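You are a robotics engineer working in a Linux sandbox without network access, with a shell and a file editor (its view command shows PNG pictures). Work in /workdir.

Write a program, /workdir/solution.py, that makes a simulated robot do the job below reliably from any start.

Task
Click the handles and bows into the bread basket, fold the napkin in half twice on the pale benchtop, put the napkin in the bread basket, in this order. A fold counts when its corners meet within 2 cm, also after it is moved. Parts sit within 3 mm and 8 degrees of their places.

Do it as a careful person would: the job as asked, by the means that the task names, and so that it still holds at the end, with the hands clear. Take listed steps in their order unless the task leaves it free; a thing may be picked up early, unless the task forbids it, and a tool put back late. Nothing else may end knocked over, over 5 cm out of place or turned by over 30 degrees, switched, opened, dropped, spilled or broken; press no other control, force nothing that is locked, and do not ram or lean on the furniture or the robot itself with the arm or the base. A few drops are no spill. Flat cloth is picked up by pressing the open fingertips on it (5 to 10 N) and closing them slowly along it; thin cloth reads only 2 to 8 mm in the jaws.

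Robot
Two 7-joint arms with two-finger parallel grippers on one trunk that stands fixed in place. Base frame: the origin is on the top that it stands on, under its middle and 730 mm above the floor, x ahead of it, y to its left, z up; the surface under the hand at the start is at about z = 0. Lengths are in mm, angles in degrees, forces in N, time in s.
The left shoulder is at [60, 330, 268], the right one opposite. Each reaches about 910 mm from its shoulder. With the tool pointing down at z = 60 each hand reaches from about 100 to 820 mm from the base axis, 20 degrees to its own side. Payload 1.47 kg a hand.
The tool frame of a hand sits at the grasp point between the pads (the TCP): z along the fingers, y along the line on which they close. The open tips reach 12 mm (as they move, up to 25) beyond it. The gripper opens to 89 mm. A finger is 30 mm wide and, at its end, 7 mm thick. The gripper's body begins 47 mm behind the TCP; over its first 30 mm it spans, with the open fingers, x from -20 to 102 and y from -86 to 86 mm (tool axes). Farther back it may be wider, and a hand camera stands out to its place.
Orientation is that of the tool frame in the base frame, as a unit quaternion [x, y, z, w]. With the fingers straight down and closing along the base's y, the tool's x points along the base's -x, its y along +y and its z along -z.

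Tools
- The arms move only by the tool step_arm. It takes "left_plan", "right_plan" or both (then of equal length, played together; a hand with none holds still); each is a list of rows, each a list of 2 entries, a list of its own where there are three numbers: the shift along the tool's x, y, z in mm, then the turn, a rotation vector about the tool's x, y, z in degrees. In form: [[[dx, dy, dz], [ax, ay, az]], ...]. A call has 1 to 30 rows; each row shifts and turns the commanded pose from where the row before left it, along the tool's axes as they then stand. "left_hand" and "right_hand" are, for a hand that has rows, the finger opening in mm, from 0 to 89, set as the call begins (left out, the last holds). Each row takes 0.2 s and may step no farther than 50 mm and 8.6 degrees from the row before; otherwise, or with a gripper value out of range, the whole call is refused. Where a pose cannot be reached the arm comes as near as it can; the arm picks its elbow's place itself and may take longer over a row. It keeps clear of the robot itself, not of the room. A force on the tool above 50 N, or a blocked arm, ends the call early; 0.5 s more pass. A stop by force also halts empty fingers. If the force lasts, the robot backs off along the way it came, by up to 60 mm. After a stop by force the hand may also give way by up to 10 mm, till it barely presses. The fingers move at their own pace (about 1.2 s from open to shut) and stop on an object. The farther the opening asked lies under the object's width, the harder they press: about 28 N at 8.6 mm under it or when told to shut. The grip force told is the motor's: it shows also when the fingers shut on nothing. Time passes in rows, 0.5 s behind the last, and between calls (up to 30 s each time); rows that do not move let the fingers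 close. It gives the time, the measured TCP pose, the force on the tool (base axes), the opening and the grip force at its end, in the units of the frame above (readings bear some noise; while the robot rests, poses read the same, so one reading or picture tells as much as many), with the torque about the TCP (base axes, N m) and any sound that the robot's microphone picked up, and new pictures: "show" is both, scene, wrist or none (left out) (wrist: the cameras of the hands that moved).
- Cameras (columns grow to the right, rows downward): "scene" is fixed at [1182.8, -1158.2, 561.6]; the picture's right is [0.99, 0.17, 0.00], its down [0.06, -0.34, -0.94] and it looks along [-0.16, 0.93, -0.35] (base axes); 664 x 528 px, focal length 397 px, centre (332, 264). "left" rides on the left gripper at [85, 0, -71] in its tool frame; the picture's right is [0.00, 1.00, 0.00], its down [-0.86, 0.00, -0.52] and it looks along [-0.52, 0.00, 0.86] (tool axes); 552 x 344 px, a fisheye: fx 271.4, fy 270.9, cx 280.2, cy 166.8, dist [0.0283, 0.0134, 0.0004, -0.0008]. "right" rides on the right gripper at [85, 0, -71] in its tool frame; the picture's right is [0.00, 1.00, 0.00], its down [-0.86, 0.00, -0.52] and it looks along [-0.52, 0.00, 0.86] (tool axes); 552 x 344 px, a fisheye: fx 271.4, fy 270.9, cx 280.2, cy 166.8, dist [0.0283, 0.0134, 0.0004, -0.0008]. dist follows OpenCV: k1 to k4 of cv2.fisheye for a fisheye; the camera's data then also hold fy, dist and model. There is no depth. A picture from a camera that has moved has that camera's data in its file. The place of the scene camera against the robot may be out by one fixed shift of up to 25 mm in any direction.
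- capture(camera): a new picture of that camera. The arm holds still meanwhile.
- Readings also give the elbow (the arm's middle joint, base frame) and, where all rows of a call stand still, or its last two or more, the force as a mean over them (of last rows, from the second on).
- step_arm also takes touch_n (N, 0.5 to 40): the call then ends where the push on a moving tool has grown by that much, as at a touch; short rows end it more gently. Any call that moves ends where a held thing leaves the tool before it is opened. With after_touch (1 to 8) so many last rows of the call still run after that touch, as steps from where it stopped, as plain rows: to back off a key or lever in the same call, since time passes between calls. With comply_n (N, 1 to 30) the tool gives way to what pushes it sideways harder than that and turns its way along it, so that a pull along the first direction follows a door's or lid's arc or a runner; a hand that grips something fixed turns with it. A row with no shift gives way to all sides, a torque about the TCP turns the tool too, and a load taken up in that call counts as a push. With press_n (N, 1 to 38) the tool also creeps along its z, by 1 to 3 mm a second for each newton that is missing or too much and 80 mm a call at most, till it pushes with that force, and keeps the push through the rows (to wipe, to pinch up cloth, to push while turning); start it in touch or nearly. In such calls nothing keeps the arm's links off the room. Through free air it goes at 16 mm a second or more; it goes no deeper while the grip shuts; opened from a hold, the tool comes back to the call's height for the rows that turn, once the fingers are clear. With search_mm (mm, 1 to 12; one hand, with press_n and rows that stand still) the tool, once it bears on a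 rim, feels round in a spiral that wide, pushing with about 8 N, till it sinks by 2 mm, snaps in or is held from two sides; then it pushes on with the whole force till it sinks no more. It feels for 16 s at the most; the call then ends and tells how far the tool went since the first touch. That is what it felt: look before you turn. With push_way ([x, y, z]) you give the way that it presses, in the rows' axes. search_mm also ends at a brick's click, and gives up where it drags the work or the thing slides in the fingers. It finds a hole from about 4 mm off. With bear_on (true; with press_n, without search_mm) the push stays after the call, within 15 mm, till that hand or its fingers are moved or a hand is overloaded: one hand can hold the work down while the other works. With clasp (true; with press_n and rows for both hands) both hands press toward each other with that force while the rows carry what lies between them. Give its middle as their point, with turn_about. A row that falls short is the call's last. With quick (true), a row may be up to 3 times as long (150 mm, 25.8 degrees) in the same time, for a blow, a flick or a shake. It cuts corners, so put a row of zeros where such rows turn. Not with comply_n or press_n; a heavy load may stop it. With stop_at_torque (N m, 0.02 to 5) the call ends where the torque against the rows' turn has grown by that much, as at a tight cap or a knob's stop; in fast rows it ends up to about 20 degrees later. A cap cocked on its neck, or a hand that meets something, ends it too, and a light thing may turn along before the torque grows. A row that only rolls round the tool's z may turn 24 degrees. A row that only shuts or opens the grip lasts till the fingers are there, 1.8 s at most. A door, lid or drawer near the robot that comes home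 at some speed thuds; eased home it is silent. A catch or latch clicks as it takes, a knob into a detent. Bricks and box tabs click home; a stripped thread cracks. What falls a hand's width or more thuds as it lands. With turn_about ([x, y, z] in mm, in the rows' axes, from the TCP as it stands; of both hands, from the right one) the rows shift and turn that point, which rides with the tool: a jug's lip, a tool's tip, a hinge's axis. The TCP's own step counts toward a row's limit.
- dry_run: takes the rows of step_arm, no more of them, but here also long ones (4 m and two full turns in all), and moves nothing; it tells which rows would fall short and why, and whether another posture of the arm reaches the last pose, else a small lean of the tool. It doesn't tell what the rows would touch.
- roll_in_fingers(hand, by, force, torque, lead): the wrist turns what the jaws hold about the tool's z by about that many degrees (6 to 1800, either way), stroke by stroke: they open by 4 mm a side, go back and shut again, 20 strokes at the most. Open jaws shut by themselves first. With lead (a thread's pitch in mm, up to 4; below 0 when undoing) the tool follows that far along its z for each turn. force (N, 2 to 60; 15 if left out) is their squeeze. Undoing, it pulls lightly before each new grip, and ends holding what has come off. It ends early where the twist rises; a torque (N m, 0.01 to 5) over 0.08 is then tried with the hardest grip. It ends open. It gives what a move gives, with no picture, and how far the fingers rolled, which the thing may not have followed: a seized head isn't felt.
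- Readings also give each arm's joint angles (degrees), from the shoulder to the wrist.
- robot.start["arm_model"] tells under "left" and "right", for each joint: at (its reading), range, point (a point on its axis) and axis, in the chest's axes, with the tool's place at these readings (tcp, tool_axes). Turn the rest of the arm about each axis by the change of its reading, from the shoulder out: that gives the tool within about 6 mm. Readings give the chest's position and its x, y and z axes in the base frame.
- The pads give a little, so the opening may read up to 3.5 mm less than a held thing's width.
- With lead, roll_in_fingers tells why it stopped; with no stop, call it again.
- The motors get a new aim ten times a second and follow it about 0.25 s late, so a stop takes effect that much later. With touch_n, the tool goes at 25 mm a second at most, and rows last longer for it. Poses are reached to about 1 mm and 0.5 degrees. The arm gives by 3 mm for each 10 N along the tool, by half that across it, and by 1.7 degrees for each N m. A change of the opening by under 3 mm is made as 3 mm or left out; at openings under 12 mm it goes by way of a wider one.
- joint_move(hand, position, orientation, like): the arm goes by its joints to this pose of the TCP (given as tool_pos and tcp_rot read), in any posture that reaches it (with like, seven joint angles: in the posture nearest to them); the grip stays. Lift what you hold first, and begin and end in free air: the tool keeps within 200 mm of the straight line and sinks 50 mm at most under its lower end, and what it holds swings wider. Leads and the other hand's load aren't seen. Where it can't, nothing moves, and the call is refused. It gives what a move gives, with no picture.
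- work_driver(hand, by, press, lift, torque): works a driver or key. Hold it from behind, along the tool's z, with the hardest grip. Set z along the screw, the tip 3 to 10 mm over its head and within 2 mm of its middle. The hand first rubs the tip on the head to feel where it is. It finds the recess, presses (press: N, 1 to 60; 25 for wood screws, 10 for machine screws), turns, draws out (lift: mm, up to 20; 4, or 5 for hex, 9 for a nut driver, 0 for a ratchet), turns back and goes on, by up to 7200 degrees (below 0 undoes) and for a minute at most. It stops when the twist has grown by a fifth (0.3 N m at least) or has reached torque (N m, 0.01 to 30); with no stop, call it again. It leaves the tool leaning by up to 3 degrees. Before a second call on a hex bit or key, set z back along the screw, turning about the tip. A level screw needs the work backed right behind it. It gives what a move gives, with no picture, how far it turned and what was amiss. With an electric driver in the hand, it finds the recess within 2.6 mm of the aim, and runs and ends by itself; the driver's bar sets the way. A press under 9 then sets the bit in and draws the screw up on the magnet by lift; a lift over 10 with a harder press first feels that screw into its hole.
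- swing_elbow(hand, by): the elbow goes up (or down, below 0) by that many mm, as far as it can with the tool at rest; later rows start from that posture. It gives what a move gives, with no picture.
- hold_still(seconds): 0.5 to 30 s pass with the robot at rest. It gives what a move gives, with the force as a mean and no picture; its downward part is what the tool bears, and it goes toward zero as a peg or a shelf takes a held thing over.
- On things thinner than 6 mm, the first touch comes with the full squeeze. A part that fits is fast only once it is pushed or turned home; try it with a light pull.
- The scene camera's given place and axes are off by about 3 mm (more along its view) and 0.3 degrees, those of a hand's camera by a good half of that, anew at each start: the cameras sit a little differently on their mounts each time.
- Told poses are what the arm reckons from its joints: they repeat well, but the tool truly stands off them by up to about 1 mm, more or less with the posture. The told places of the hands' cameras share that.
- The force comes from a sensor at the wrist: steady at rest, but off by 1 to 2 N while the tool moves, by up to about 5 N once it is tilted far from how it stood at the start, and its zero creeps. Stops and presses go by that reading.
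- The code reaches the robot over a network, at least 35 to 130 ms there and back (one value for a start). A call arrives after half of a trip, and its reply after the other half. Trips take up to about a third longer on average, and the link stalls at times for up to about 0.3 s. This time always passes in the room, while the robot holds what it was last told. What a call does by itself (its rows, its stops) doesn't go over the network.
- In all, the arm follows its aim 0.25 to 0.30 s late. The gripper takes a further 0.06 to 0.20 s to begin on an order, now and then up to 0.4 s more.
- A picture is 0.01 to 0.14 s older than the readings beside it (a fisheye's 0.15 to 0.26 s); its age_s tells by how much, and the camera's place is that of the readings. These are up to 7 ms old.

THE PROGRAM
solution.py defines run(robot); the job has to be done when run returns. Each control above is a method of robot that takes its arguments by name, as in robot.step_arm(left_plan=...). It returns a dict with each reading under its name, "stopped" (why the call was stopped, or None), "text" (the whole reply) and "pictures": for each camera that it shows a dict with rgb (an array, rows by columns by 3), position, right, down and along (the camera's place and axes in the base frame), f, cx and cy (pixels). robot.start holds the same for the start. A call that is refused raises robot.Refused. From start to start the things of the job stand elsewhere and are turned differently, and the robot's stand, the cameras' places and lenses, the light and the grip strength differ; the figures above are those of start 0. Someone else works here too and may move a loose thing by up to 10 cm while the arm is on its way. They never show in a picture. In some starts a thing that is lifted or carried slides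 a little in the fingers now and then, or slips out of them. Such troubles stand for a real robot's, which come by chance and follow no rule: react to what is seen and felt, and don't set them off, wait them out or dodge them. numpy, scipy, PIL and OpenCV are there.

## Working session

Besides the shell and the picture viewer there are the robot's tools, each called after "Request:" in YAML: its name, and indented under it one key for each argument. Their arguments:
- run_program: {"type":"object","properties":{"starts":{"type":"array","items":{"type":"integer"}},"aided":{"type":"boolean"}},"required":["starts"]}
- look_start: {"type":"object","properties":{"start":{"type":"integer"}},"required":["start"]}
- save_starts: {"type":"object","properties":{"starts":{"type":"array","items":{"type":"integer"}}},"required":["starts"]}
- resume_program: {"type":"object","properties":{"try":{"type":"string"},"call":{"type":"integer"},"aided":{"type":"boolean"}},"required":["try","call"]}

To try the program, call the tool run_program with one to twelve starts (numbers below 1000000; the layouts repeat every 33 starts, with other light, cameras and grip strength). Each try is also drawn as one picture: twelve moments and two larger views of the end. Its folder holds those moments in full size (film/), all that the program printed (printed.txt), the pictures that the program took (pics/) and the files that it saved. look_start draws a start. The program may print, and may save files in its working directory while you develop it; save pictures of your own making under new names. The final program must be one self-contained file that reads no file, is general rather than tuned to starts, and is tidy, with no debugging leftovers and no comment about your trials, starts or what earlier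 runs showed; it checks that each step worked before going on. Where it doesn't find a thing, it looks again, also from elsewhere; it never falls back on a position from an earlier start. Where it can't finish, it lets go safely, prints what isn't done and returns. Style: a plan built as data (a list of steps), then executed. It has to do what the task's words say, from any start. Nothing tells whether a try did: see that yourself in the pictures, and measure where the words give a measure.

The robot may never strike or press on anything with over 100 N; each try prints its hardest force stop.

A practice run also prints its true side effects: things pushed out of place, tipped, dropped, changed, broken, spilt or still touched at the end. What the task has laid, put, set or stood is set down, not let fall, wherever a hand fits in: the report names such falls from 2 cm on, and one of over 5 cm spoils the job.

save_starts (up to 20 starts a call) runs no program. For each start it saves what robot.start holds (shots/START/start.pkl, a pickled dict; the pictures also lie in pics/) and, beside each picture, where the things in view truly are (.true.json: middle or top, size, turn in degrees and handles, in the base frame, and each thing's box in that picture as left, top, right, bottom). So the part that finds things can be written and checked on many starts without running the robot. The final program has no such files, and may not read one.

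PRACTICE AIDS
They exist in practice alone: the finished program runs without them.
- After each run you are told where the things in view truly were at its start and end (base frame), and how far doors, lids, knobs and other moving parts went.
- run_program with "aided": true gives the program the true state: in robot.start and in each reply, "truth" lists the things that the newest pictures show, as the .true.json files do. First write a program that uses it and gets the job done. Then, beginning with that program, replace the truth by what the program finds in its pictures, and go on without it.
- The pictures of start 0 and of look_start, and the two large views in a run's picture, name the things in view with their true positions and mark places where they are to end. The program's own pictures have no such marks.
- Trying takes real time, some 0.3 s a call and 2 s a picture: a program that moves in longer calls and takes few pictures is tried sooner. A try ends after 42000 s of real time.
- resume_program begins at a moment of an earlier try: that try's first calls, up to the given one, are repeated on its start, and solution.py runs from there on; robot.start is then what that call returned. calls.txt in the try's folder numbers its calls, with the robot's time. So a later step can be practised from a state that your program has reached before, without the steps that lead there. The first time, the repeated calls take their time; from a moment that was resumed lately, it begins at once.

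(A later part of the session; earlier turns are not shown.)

```bash
cd /workdir && wc -l src/*.py && cat src/m_napkin.py
```

```text
    14 src/a_head.py
   113 src/b_geom.py
   393 src/c_arm.py
   102 src/d_view.py
   129 src/e_napsee.py
    86 src/f_things.py
   137 src/g_bow.py
   218 src/h_scene.py
   418 src/k_parts.py
   368 src/m_napkin.py
    48 src/x_steps.py
  2026 total
# ---------------------------------------------------------------- handling the napkin

NARROW_PINCH = 32         # takes the top layer
WIDE_PINCH = 58           # takes all layers
PLEAT = 1.3, 13           # what the jaws read on a proper pleat, at least and at most
INSET = 16                # of a pinch at a corner: from one hem ...
LIP = 25                  # ... and from the hem that its ridge runs along
HEM_AT = 35               # how far from the bench's edge the front hem comes to lie
# Ways of the hands, as depths from the bench's edge and heights. Drawn over the edge, a hem can't tuck under.
LAYING_OUT = [(130, 300), (70, 380), (-25, 350), (-25, 265), (90, 225), (240, 125), (287, 50)]
DRAWN_OUT = (323, 38)
FOLDING = [(90, 200), (-25, 195), (-25, 132), (45, 118), (155, 48), (180, 36)]
OVER_THE_RIM = [(-160, 215), (-160, 150), (-90, 135), (-10, 105), (35, 55), (52, 40)]     # from the basket's middle


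class Pinch(NamedTuple):
    p: np.ndarray
    ridge: float          # heading of the pleat, with the bulk of the cloth to its left; it forms best along the weave
    width: float = NARROW_PINCH
    side: int = 0         # the side of the hand that it is meant for, if any

    def poses(self):
        return [Pose(at_height(self.p, tip_depth(self.width)), pointing(self.ridge + flip)) for flip in (0, 180)]


def corner_pinch(corner, side):
    """The pinch at a corner with its ridge along the left (1) or the right (-1) hem."""
    along, inward = corner.inward + 45 * side, corner.inward - 45 * side
    return Pinch(corner.p + INSET * way(along) + LIP * way(inward), inward - 90, side=side)


def tilted(pose, vector):
    """The pose turned about the shut fingertips."""
    tip = pose.to_base([0, 0, tip_depth(0)])
    return Pose(tip + turn(vector) @ (pose.p - tip), turn(vector) @ pose.R)


class Hold(NamedTuple):
    """How the napkin hangs between both hands."""
    facings: dict         # of the hands' cameras, from the bench's length
    span: float
    frame: Pose           # the hands keep to either side of its y axis


class NapkinWork:
    """Spreads the napkin, folds it twice and lays it in the basket."""

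    def __init__(self, scene):
        self.scene, self.rig = scene, scene.rig
        self.left, self.right = self.rig.arms
        self.cloth = self.hems = None

    # ---- looking

    def look(self, distance=430, shifts=in_a_row(-110, 0, 110), arms=None):
        """Finds the napkin as it lies now; gives the views."""
        for farther in (0, 40, 90):
            target = at_height(self.scene.napkin_at, 0)
            views = self.rig.look(target, distance + farther, shifts, arms)
            self.cloth = Cloth(views, level(target, self.scene.yaw))
            self.scene.napkin_at = self.cloth.middle
            if self.cloth.whole or arms:
                break
        return views

    def inner_rim(self, holder):
        """Pinches on that rim of the trailing napkin which faces the free hand."""
        held = holder.pose.p
        self.look(380, in_a_row(-50, 50), [self.rig.other(holder)])
        rim, trailing = self.cloth.outline, heading(self.cloth.middle - held)
        for length in (225, 250, 195):
            ring = rim[np.abs(apart(rim, held) - length) < 6]
            if len(ring):
                yield self.cloth.pinch_near(min(ring, key=lambda p: holder.side * wrap(heading(p - held) - trailing)))

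    def hem_end(self, holder):
        """The pinch at the far end of the hem that runs straight from the holding hand."""
        held = holder.pose.p
        target = at_height(held, 0) - self.scene.area.R @ [50 * holder.side, NAPKIN - 60, 0]
        views = self.rig.look(target, 380, in_a_row(-80, 0, 80), [self.rig.other(holder)])
        for corner in agreeing(views, level(target, self.scene.yaw), (440, 440)):
            off = wrap(heading(held - corner.p) - corner.inward)
            if 235 < apart(corner.p, held) < 305 and abs(off + 45 * holder.side) < 25:
                yield corner_pinch(corner, -holder.side)

    # ---- pinching

    def pinch(self, arm, pose, width):
        """Presses the open fingertips on the cloth and shuts them."""
        rig = self.rig
        for wider in (0, 8, 16):
            rig.reach(arm, pose.shifted(40 * UP), opening=width + wider)
            rig.glide(arm, pose.shifted(-8 * UP), stride=5, touch_n=4)
            rig.wait(arm, 3, press_n=8)
            rig.wait(arm, 2, opening=0, press_n=8)
            rig.glide(arm, arm.pose.shifted(8 * UP))
            if PLEAT[0] <= arm.opening < PLEAT[1]:
                return
            self.let_go([arm], width, rise=20)
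        raise Setback("the fingers did not get hold of the napkin")

    def carry(self, paths, stride=22, **options):
        stopped = self.rig.glide_all(paths, stride=stride, **options)
        if min(arm.opening for arm in paths) < EMPTY:
            raise Setback("the napkin has left the fingers")
        if stopped and "touch_n" not in options:
            raise Setback(f"the napkin could not be carried: {stopped}")

    def let_go(self, arms, opening=34, rise=70, **options):
        for _ in range(3):
            self.rig.play({arm: [STILL] * 2 for arm in arms}, opening=opening, **options)
            if min(arm.opening for arm in arms) > opening - 6:
                break
            self.rig.glide_all({arm: [arm.pose.shifted(8 * UP)] for arm in arms})
        self.rig.glide_all({arm: [arm.pose.shifted(rise * UP)] for arm in arms}, stride=20)

    def holding(self):
        return [arm for arm in self.rig.arms if EMPTY < arm.opening < 15]

    def put_down(self):
        """Lays whatever hangs from the fingers on the bench and lets go."""
        area = self.scene.area
        self.left.stays = self.right.stays = False
        holding = self.holding()
        if holding and max(arm.pose.p[2] for arm in holding) > 75:
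            if len(holding) == 1:
                self.rig.park(self.rig.other(holding[0]))
            middle = np.mean([arm.pose.p for arm in holding], 0)
            shift = at_height(area.to_base([0, 230, 0]) - middle, 0)
            self.rig.glide_all({arm: [arm.pose.lifted_to(max(middle[2], 240)), arm.pose.shifted(shift / 2).lifted_to(220),
                                      arm.pose.shifted(shift).lifted_to(50)] for arm in holding}, stride=22)
            self.scene.napkin_at = area.to_base([0, 160, 0])
        if holding:
            self.let_go(holding)

    def fits(self, poses, opening):
        return all(room(pose, opening, self.rig.boxes) > 5 for pose in poses)

    # ---- with one hand

    def take_single(self, pinches, route):
        """Takes the napkin at the handiest of some pinches, given with their costs; route yields ways on, with theirs."""
        def ways(pinch):
            for arm, pose in itertools.product(self.rig.arms, pinch.poses()):
                if pinch.side in (0, arm.side) and self.fits([pose], pinch.width) and np.isfinite(arm.strain(pose)):
                    yield from cheapest((cost + arm.strain(pose.lifted_to(LOW_TRAVEL_Z), pose, *onward), (arm, pinch, pose, onward))
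                                        for cost, onward in route(arm, pinch, pose) if self.fits(between(pose, *onward), 30))[:1]

        for _, (arm, pinch, pose, onward) in best_first(pinches, ways):
            if self.rig.try_travel(arm, pose, *onward):
                self.pinch(arm, pose, pinch.width)
                return arm, onward
        raise Setback("no hand can take the napkin where it lies")

    def lane(self, holder, facing):
        """The line along which a hand is to lay a hem for the other hand to take up its end, and the cost of that."""
        area, options = self.scene.area, []
        for cost, aside in enumerate(holder.side * np.array([110, 70, 30])):
            grips = {holder: self.track(holder, facing + 90 * holder.side, aside, [DRAWN_OUT]),
                     self.rig.other(holder): Pinch(area.to_base([aside, HEM_AT + INSET, 0]), self.scene.yaw + 90).poses()}
            ways = self.ways_abreast(grips, LAYING_OUT[::2], area, {holder: facing})
            options.append((min([12] + [way[0] for way in ways]) + cost, aside))
        return min(options)

    def trail(self, corners):
        """Lifts the napkin by a corner and trails it over the bench: the hem square to the pleat comes to lie straight."""
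        area, cloth = self.scene.area, self.cloth
        pinches = [(150 * max(0, 0.98 - corner.score), corner_pinch(corner, side)) for corner in corners[:3] for side in (1, -1)]
        rim = cloth.outline[area.to_own(cloth.outline)[:, 1] > 10][::15]
        tips = rim[np.argsort(-apart(rim, cloth.middle))]
        pinches += [(25 + 2 * rank, cloth.pinch_near(p)) for rank, p in enumerate(tips[::max(1, len(tips) // 10)])]
        lanes = {(arm, facing): self.lane(arm, facing) for arm in self.rig.arms for facing in (0, 180)}

        def route(arm, pinch, pose):
            yaw = heading(-pose.R[:, 0])
            facing = round(yaw - pinch.ridge) % 360
            cost, aside = lanes[arm, facing]
            top = min((area.to_base([aside - across * arm.side, 70, 400]) for across in (170, 130, 90)),
                      key=lambda p: arm.strain(arm.easiest(p, heading(arm.base - p))) // 3)
            later = self.track(arm, facing + 90 * arm.side, aside, LAYING_OUT[::2]) + self.track(arm, facing, aside, LAYING_OUT[:1])
            for more, slant in enumerate((150, 130, 110)):
                short = wrap(self.scene.yaw + slant * arm.side - pinch.ridge)
                for twist in (short, short - 360 * np.sign(short)):
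                    rising = [arm.easiest(top, yaw + twist * part) for part in (0.1, 0.55, 1)]
                    end = self.track(arm, facing + slant * arm.side, aside, [DRAWN_OUT])
                    yield cost + more + (twist / 150) ** 2, [pose.lifted_to(150), *rising, *end, *later]

        arm, onward = self.take_single(pinches, route)
        self.carry({arm: onward[:5]}, stride=26)
        self.scene.napkin_at = (onward[3].p + onward[4].p) / 2
        facing = round(heading(-onward[-1].R[:, 0]) - self.scene.yaw) % 360
        return arm, facing, lanes[arm, facing][1]

    # ---- with both hands

    def track(self, arm, facing, aside, stops, frame=None):
        """A hand's poses through some depths and heights over the work area, leant to and fro as eases the arm."""
        frame, poses = frame or self.scene.area, []
        for depth, z in stops:
            pose = frame.carrying(Pose(np.array([aside, depth, z]), pointing(facing)))
            leant = {lean: tilted(pose, lean * frame.R[:, 0]) for lean in (range(-45, 46, 15) if z > 40 else [0])}
            pose = leant[min(leant, key=lambda lean: arm.strain(leant[lean]) + (lean / 28) ** 2)]
            while not self.fits([pose], 36):
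                pose = pose.shifted(8 * UP)
            poses.append(pose)
        return poses

    def abreast(self, hold, stops):
        return {arm: self.track(arm, hold.facings[arm], arm.side * hold.span / 2, stops, hold.frame) for arm in self.rig.arms}

    def ways_abreast(self, grips, stops, frame, facings):
        """Yields the costs, paths and holds with which both hands can go from some grips through some stops."""
        arms = self.rig.arms
        for poses in itertools.product(*(grips[arm] for arm in arms)):
            line, middle = poses[0].p - poses[1].p, (poses[0].p + poses[1].p) / 2
            twist, span = wrap(self.scene.yaw - heading(line)), norm(line[:2])
            if abs(twist) > 135 or not self.fits(poses, NARROW_PINCH):
                continue
            grip, halfway = dict(zip(arms, poses)), turn([0, 0, twist / 2])
            centre = at_height((middle + frame.to_base([0, stops[0][0], 0])) / 2, 0)
            nearest = {arm: 90 * round(wrap(heading(-grip[arm].R[:, 0]) + twist - self.scene.yaw) / 90) for arm in arms}
            hold = Hold({**nearest, **facings}, span, frame)
            paths = self.abreast(hold, stops)
            for arm, pose in grip.items():
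                paths[arm][:0] = pose, pose.lifted_to(LOW_TRAVEL_Z), Pose(centre + halfway @ at_height(pose.p - middle, 200), halfway @ pose.R)
            yield self.rig.strain(paths), paths, hold

    def take_pair(self, choices, stops, frame=None, facings=None):
        """Takes the napkin with both hands and lifts it. Each choice gives the free hands' pinches; facings is for a holding hand."""
        rig, facings, ways = self.rig, facings or {}, []
        for pinches in choices:
            grips = {arm: pinches[arm].poses() if arm in pinches else [arm.pose] for arm in rig.arms}
            self.left.stays = self.right.stays = False
            ways += [(*way, pinches) for way in self.ways_abreast(grips, stops, frame or self.scene.area, facings) if way[0] < 25]
        for _, paths, hold, pinches in cheapest(ways)[:6]:
            self.left.stays, self.right.stays = self.left in facings, self.right in facings
            order = sorted(pinches, key=lambda arm: arm.parked)
            for arm in order:
                grip = paths[arm][0]
                if not any(rig.try_travel(arm, grip.shifted(aside * arm.side * way(self.scene.yaw)).lifted_to(110), grip,
                                          onward=paths[arm]) for aside in (0, 70, 140)):
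                    break
                self.pinch(arm, grip, pinches[arm].width)
                arm.stays = True
            else:
                self.left.stays = self.right.stays = False
                self.carry({arm: path[1:4] for arm, path in paths.items()}, stride=20)
                return hold
            if arm is not order[0]:
                break
        raise Setback("the two hands do not get at the napkin")

    def hang(self, choices, frame=None, facings=None):
        """Hangs the napkin taut between both hands and draws it onto the bench."""
        hold = self.take_pair(choices, LAYING_OUT, frame, facings)
        self.carry(self.abreast(hold._replace(span=NAPKIN), LAYING_OUT[:1]), stride=5, touch_n=4)
        self.carry(self.abreast(hold._replace(span=apart(self.left.pose.p, self.right.pose.p) - 6), LAYING_OUT[1:]))
        self.scene.napkin_at = hold.frame.to_base([0, HEM_AT + NAPKIN / 2, 0])

    # ---- steps

    def open_out(self, corners):
        """Takes a corner, lays one of its hems straight and hangs the napkin from that."""
        area = self.scene.area
        holder, facing, aside = self.trail(corners)
        helper, holder.stays = self.rig.other(holder), True
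        lane = area.shifted((aside - 110 * holder.side) * area.R[:, 0])
        self.hang([{helper: pinch} for pinch in self.inner_rim(holder)], lane, {holder: facing + 90 * holder.side})
        self.let_go([helper], 45)
        self.carry({holder: self.track(holder, facing + 90 * holder.side, area.to_own(holder.pose.p)[0], [DRAWN_OUT])}, stride=15)
        holder.stays = True
        self.hang([{helper: pinch} for pinch in self.hem_end(holder)], area, {holder: facing})

    def spread(self):
        """Opens the napkin out, round after round, till a half of it lies flat."""
        for _ in range(4):
            corners = agreeing(self.look(), self.cloth.plan.frame)
            self.hems = [hem for hem in flat_halves(self.cloth, corners)]
            if self.hems:
                return
            ends = [{self.left: corner_pinch(a, side), self.right: corner_pinch(b, -side)}
                    for hem in straight_hems(self.cloth, corners) for side, (a, b) in ((1, hem), (-1, hem[::-1]))]
            try:
                try:
                    self.hang(ends)
                except Setback:
                    if self.holding():
                        raise
                    self.open_out(corners)
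            except Setback as setback:
                print(f"  while spreading: {setback}")
            self.put_down()

    def check_spread(self):
        if not self.hems:
            raise Setback("the napkin would not open out")

    def fold_once(self):
        """Lifts the napkin by the ends of a centre line, so that its halves fall together, and lays it on its side."""
        lines = [[Pinch(hem.to_base([side * (NAPKIN / 2 - 22), NAPKIN / 2, 0]), heading(hem.R[:, 0])) for side in (1, -1)]
                 for hem in self.hems]
        hold = self.take_pair([dict(zip(self.rig.arms, ends)) for line in lines for ends in (line, line[::-1])], FOLDING)
        self.lay(self.abreast(hold, FOLDING), 3)

    def fold_again(self):
        """The same with one hand, across the middle of the strip."""
        def route(arm, pinch, pose):
            for facing, (cost, aside) in itertools.product((0, 180), enumerate((30, -20, 80))):
                yield cost / 2, [pose.lifted_to(FOLDING[0][1])] + self.track(arm, facing, aside, FOLDING)

        strip, _ = self.cloth.rectangle(self.scene.yaw)
        arm, onward = self.take_single([(0, Pinch(strip.p, heading(strip.R[:, 1]), WIDE_PINCH))], route)
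        self.lay({arm: onward}, 4)

    def put_in_basket(self):
        """Takes the folded napkin by its last fold and draws it into the basket over the front rim."""
        square, size = self.cloth.rectangle(self.scene.yaw + 90)
        basket = self.scene.basket.carrying(level([0, 0, 0], 90))

        def route(arm, pinch, pose):
            R = turn([0, 0, wrap(heading(basket.R[:, 0]) - heading(square.R[:, 0]))]) @ pose.R
            yield 0, [pose.lifted_to(190)] + [Pose(basket.to_base([x, 0, z]) - 15 * R[:, 0], R) for x, z in OVER_THE_RIM]

        pinch = Pinch(square.to_base([size[0] / 2 - 27, 0, 0]), heading(square.R[:, 1]), WIDE_PINCH)
        arm, onward = self.take_single([(0, pinch)], route)
        self.lay({arm: onward}, 3)

    def lay(self, paths, pause):
        """Carries the hanging napkin along some paths, lets it come to rest after some of their poses, and lets go."""
        self.carry({arm: path[:pause] for arm, path in paths.items()}, stride=15)
        self.rig.play({arm: [STILL] * 3 for arm in paths})
        self.carry({arm: path[pause:] for arm, path in paths.items()}, stride=15)
        self.scene.napkin_at = np.mean([arm.pose.p for arm in paths], 0) - 55 * way(self.scene.yaw + 90)
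        self.let_go(list(paths))

    def check_shape(self, length, width, yaw):
        """Makes sure that the napkin lies as a full rectangle of this size."""
        self.look(330, in_a_row(-60, 60))
        _, size = self.cloth.rectangle(yaw)
        if np.abs(size - 6 - [length, width]).max() > 15 or self.cloth.area < 0.9 * size.prod():
            raise Setback(f"the napkin measures {size.round()} and is not folded square")

    def check_in_basket(self):
        self.check_shape(NAPKIN / 2, NAPKIN / 2, heading(self.scene.basket.R[:, 0]))
        if self.scene.basket_gap(self.cloth.outline).max() > -10:
            raise Setback("the napkin is not well inside the basket")


def straight_hems(cloth, corners):
    """The left and the right corner, as seen from the bulk of the cloth, of each hem that lies straight."""
    for left, right in itertools.permutations(corners, 2):
        along = heading(left.p - right.p)
        if (left.parity != right.parity and abs(apart(left.p, right.p) - NAPKIN + 4) < 16 and min(left.score, right.score) > 0.93
                and max(abs(wrap(left.inward - along - 135)), abs(wrap(right.inward - along - 45))) < 20
                and apart(np.linspace(left.p, right.p, 20)[:, None], cloth.outline).min(1).max() < 25):
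            yield left, right


def flat_halves(cloth, corners):
    """The frames of those hems behind which a good half of the napkin lies flat and whole."""
    for left, right in straight_hems(cloth, corners):
        hem = level((left.p + right.p) / 2, heading(left.p - right.p))
        rim = hem.to_base([(side * NAPKIN / 2, depth, 0) for side in (1, -1) for depth in range(0, 220, 20)]
                          + [(x, 0, 0) for x in range(-120, 121, 40)])
        if cloth.area > 0.8 * NAPKIN ** 2 and apart(rim[:, None], cloth.outline).min(1).max() < 18:
            yield hem
```

```bash
cd /workdir && cat src/x_steps.py && cat mk.sh x2.sh && cat dev/g4.py dev/nlog.py dev/dbg.py && ls dev
```

```text
# ---------------------------------------------------------------- the plan

class Step(NamedTuple):
    goal: str
    work: Callable        # does the step
    check: Callable       # looks at the result and raises Setback if it isn't right
    recover: Callable     # frees the hands after a setback
    back: int = 0         # how many steps to go back after a setback
    tries: int = 4


def parts_steps(parts):
    return [Step(f"click in the {seat.name}", functools.partial(parts.click_in, seat),
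                 functools.partial(parts.check_clicked, seat), parts.recover, tries=16) for seat in SEATS]


def napkin_steps(napkin):
    yaw, half = napkin.scene.yaw, NAPKIN / 2
    return [
        Step("spread the napkin", napkin.spread, napkin.check_spread, napkin.put_down, tries=6),
        Step("fold the napkin in half", napkin.fold_once, lambda: napkin.check_shape(NAPKIN, half, yaw), napkin.put_down, 1),
        Step("fold it in half again", napkin.fold_again, lambda: napkin.check_shape(half, half, yaw), napkin.put_down, 2),
        Step("lay it in the basket", napkin.put_in_basket, napkin.check_in_basket, napkin.put_down, 3),
    ]


def execute(rig, plan):
    """Works through the steps; gives those that remain undone."""
    index, setbacks = 0, [0] * len(plan)
    while index < len(plan):
        step = plan[index]
        rig.begin_try(again=setbacks[index] > 0)
        try:
            step.work()
            step.check()
            print(f"done: {step.goal}")
            index += 1
        except Setback as setback:
            print(f"setback ({step.goal}): {setback}")
            with contextlib.suppress(Setback):
                step.recover()
            setbacks[index] += 1
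            if setbacks[index] >= step.tries:
                break
            index -= step.back
    return plan[index:]


#!/bin/bash
cd /workdir; cat src/[a-y]_*.py "$@" > solution.py; python3 -m py_compile solution.py
python3 dev/undef.py
#!/bin/bash
cd /workdir; printf '@guarded\ndef run(robot): %s\n' "$1" > dev/i2.py; ./mk.sh dev/dbg.py dev/ts.py dev/i1.py dev/i3.py dev/i2.py; date +%T
@guarded
def run(robot):
    rig,scene=fullstart(robot); N=NapkinWork(scene); napkin_log(N); plan=napkin_steps(N)
    if execute([plan[0]._replace(tries=2)]): return
    for s in plan[1:]:
        print('STEP',s.goal,rig.reply['t']); s.work()
        try: s.check()
        except Setback as e: print('  check:',e)
def gaps(c):
    d=norm(c[:,None]-c); return d[np.triu_indices(4,1)].round().astype(int).tolist()
def wrapm(obj,name,after=None,before=None):
    f=getattr(obj,name)
    def g(*a,**k):
        if before: before(*a,**k)
        r=f(*a,**k)
        if after: after(r,*a,**k)
        return r
    setattr(obj,name,g)
def napkin_log(N):
    rig=N.rig; G=globals()
    def tru():
        try: c=tc(rig); return f"t{rig.reply['t']:.0f} "+str(rig.bench.to_own(c).round().astype(int).tolist()).replace(' ','')+' d'+str(gaps(c)).replace(' ','')
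        except IndexError: return 'not in truth'
    wrapm(N,'look',lambda r,*a: print('  NAP',tru(),'area %.2f'%(N.cloth.area/NAPKIN**2),'rect',N.cloth.rectangle(N.scene.yaw)[1].round()))
    ag=G['agreeing']
    def lag(*a):
        cs=ag(*a); print('   seen',[(which(rig,c.p),round(float(c.score),3)) for c in cs]); return cs
    G['agreeing']=lag
    wrapm(N,'pinch',lambda r,a,p,w: print('   pinch',a.name[0],which(rig,p.p),rig.bench.to_own(p.p)[:2].round(),a.opening))
    wrapm(N,'let_go',None,lambda arms,o=34,rise=70,**k: rise==20 and print('   bad pinch',arms[0].opening))
    wrapm(N,'take_pair',lambda h,*k: print('   pair span %.0f'%h.span,list(h.facings.values()),[a.opening for a in rig.arms]))
# ---- dev helpers
import pickle, time
np.set_printoptions(precision=1,suppress=True,linewidth=170)
def extra(l):
    return [x[:200] for x in l['text'].split('\n') if not x.startswith(('left_','right_','t:','chest')) and 'joints allow' not in x and 'stops so far' not in x]
def say(arm,tag=''):
    l=arm.rig.reply
    print(tag,arm.name[0],'t',l['t'],'p',arm.pose.p,'F',arm.force,'o',arm.opening,'g',arm.read('gripper_force'),extra(l) or '')
def true_bench(truth):
    t=[t for t in truth if t['name']=='pale benchtop'][0]
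    f=level(t['top'],t['yaw']); return level(f.to_base([0,-400,0]),t['yaw'])
def find(truth,name): return [t for t in truth if t['name']==name]
def true_basket(truth):
    t=[t for t in truth if t['name']=='bread basket' and 'centre' in t][0]
    return level(at_height(t['centre'],0),t['yaw'])
def nap(rig,cam='scene',tag='',quiet=False):
    for c in [cam,'scene','right','left']:
        T=rig.robot.capture(camera=c)['truth']; t=find(T,'napkin')
        if t: break
    t=t[0]; c=np.array(t['own_corners'])
    if not quiet: print('  NAP',tag,rig.bench.to_own(c).round().astype(int).tolist(),'open',t['lies_open'],'top',t['top_z'],'sides',norm(c-np.roll(c,-1,0)).round().astype(int).tolist())
    return c
def lookdown(rig,target,h=430,arms=None,alone=True):
    best=None
    for arm in arms or rig.arms:
        for y in range(0,360,30):
            R=pointing(y,-31); c=np.array([target[0],target[1],h])+way(y)*h*0.25
            P=Pose(c-R@[85,0,-71],R); s=arm.strain(P)
            if best is None or s<best[0]: best=(s,arm,P)
    rig.travel(best[1],best[2],alone=alone); return best[1]
MODEL={'left': {'at': [27.25, 6.54, 11.41, 88.71, -1.3, 84.89, -141.3], 'range': [[-175.0, 175.0], [-116.0, 118.0], [-175.0, 175.0], [-3.0, 181.0], [-175.0, 175.0], [-95.0, 178.0], [-175.0, 175.0]], 'point': [[60.0, 330.0, 0.0], [60.0, 330.0, 0.0], [89.7, 314.7, 291.1], [130.4, 282.1, 285.3], [403.1, 65.8, 331.9], [403.1, 65.8, 331.9], [462.4, 18.3, 234.9]], 'axis': [[0.0, 0.0, -1.0], [0.4579, 0.889, 0.0], [-0.1012, 0.0521, -0.9935], [0.6235, 0.7815, -0.0225], [-0.7773, 0.6227, 0.0892], [0.6252, 0.7804, 0.0], [0.0001, -0.0001, 1.0]], 'slides': [False, False, False, False, False, False, False], 'tcp': [462.4, 18.3, 85.1], 'tool_axes': [[-1.0, 0.0, 0.0001], [0.0, 1.0, 0.0001], [-0.0001, 0.0001, -1.0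]]}, 'right': {'at': [-62.59, -25.86, 42.03, 118.72, 17.11, 81.45, 153.72], 'range': [[-175.0, 175.0], [-116.0, 118.0], [-175.0, 175.0], [-3.0, 181.0], [-175.0, 175.0], [-95.0, 178.0], [-175.0, 175.0]], 'point': [[60.0, -330.0, 0.0], [60.0, -330.0, 0.0], [1.2, -216.5, 263.7], [48.5, -231.5, 280.7], [372.5, -365.2, 303.2], [372.5, -365.2, 303.2], [440.7, -398.8, 206.2]], 'axis': [[0.0, 0.0, 1.0], [0.8878, 0.4603, 0.0], [-0.2008, 0.3873, 0.8998], [0.3821, 0.8767, -0.2921], [0.8876, -0.4362, -0.1482], [0.4409, 0.8975, -0.0011], [0.0, -0.0012, -1.0]], 'slides': [False, False, False, False, False, False, False], 'tcp': [440.7, -399.0, 56.4], 'tool_axes': [[-1.0, -0.0021, 0.0], [-0.0021, 1.0, -0.0012], [0.0, -0.0012, -1.0]]}}
def resumed(robot,bench=None):
    robot.start.setdefault('arm_model',MODEL)
    if 'left_tool_pos' not in robot.start:
        r=robot.hold_still(seconds=0.5); r.pop('pictures',None); robot.start.update(r)
    rig=Rig(robot)
    T=sum([robot.capture(camera=c)['truth'] for c in ('scene','left','right')],[]) if bench is None else None
    rig.bench=true_bench(T) if bench is None else level(level(bench[:2]+[0],bench[2]).to_base([0,-400,0]),bench[2])
    return rig
LOG=[]
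def hook(rig):
    cap=rig.robot.capture
    def see(arm):
        r=cap(camera=arm.name); rig.truth=r.get('truth'); rig.pic=r['pictures'][arm.name]; return View(rig.pic)
    rig.see=see
def keep(rig,tag,**kw):
    LOG.append(dict(tag=tag,pic=rig.pic,truth=rig.truth,t=rig.reply['t'],bench=tuple(rig.bench),**kw)); pickle.dump(LOG,open('log.pkl','wb'))
def tc(rig,tag=None):
    t=find(rig.truth,'napkin')[0]; c=np.array(t['own_corners'])
    if tag: print('  NAP',tag,rig.bench.to_own(c).round().astype(int).tolist(),t['lies_open'],'top',t['top_z'],'sides',norm(c-np.roll(c,-1,0)).round().astype(int).tolist())
    return c
_call=Rig.call; QUIET=False
def _loud(self,control,**a):
    r=_call(self,control,**a)
    if r['stopped'] and not (a.get('touch_n') and 'as was asked' in str(r['stopped'])) and 'it sank and bears' not in str(r['stopped']) and not (QUIET and 'left the tool' in r['stopped']): print('   !!',control,r['t'],r['stopped'][:150])
    return r
Rig.call=_loud
def guarded(fn):
    def run(robot):
        try: fn(robot)
        except Exception as e:
            import traceback; print('EXC',repr(e)[:200],[(f.name,f.lineno) for f in traceback.extract_tb(e.__traceback__)[1:]])
    return run
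def cs(rig,tag,cam='left'):
    for c in (cam,'scene'):
        r=rig.robot.capture(camera=c); t=find(r['truth'],'napkin')
        if t: break
    c=rig.bench.to_own(np.array(t[0]['own_corners']))
    print(f'  {tag:8s}',str(c.round().astype(int).tolist()).replace(' ',''),'tips',[str(rig.bench.to_own(a.pose.to_base([0,0,25])).round().astype(int).tolist()).replace(' ','')+f'o{a.opening}' for a in rig.arms if not a.parked])
    return c
c1.py
c2.py
c3.py
cl.py
dbg.py
e1.py
e2.py
e3.py
e4.py
e5.py
e6.py
ed.py
f1.py
f2.py
f3.py
f4.py
f5.py
g1.py
g2.py
g3.py
g4.py
h1.py
h2.py
h3.py
h4.py
h5.py
h6.py
h7.py
h8.py
hx.py
i1.py
i2.py
i3.py
ih2.py
inhand.py
kin.py
lib0.py
m1.py
m2.py
m3.py
mk_mock.py
mock.py
mockparts.py
mv.py
nlog.py
off.py
old_napkin.py
old_napkin2.py
old_napkin3.py
old_napkin4.py
old_parts.py
old_parts1.py
old_parts2.py
old_scene2.py
p1.py
p2.py
p3.py
p4.py
plog.py
plog2.py
pv.py
q0.py
q1.py
q2.py
q5.py
truebows.pkl
truebows.py
ts.py
undef.py
va.py
vb.py
vc.py
vh.py
vp.py
vz.py
```

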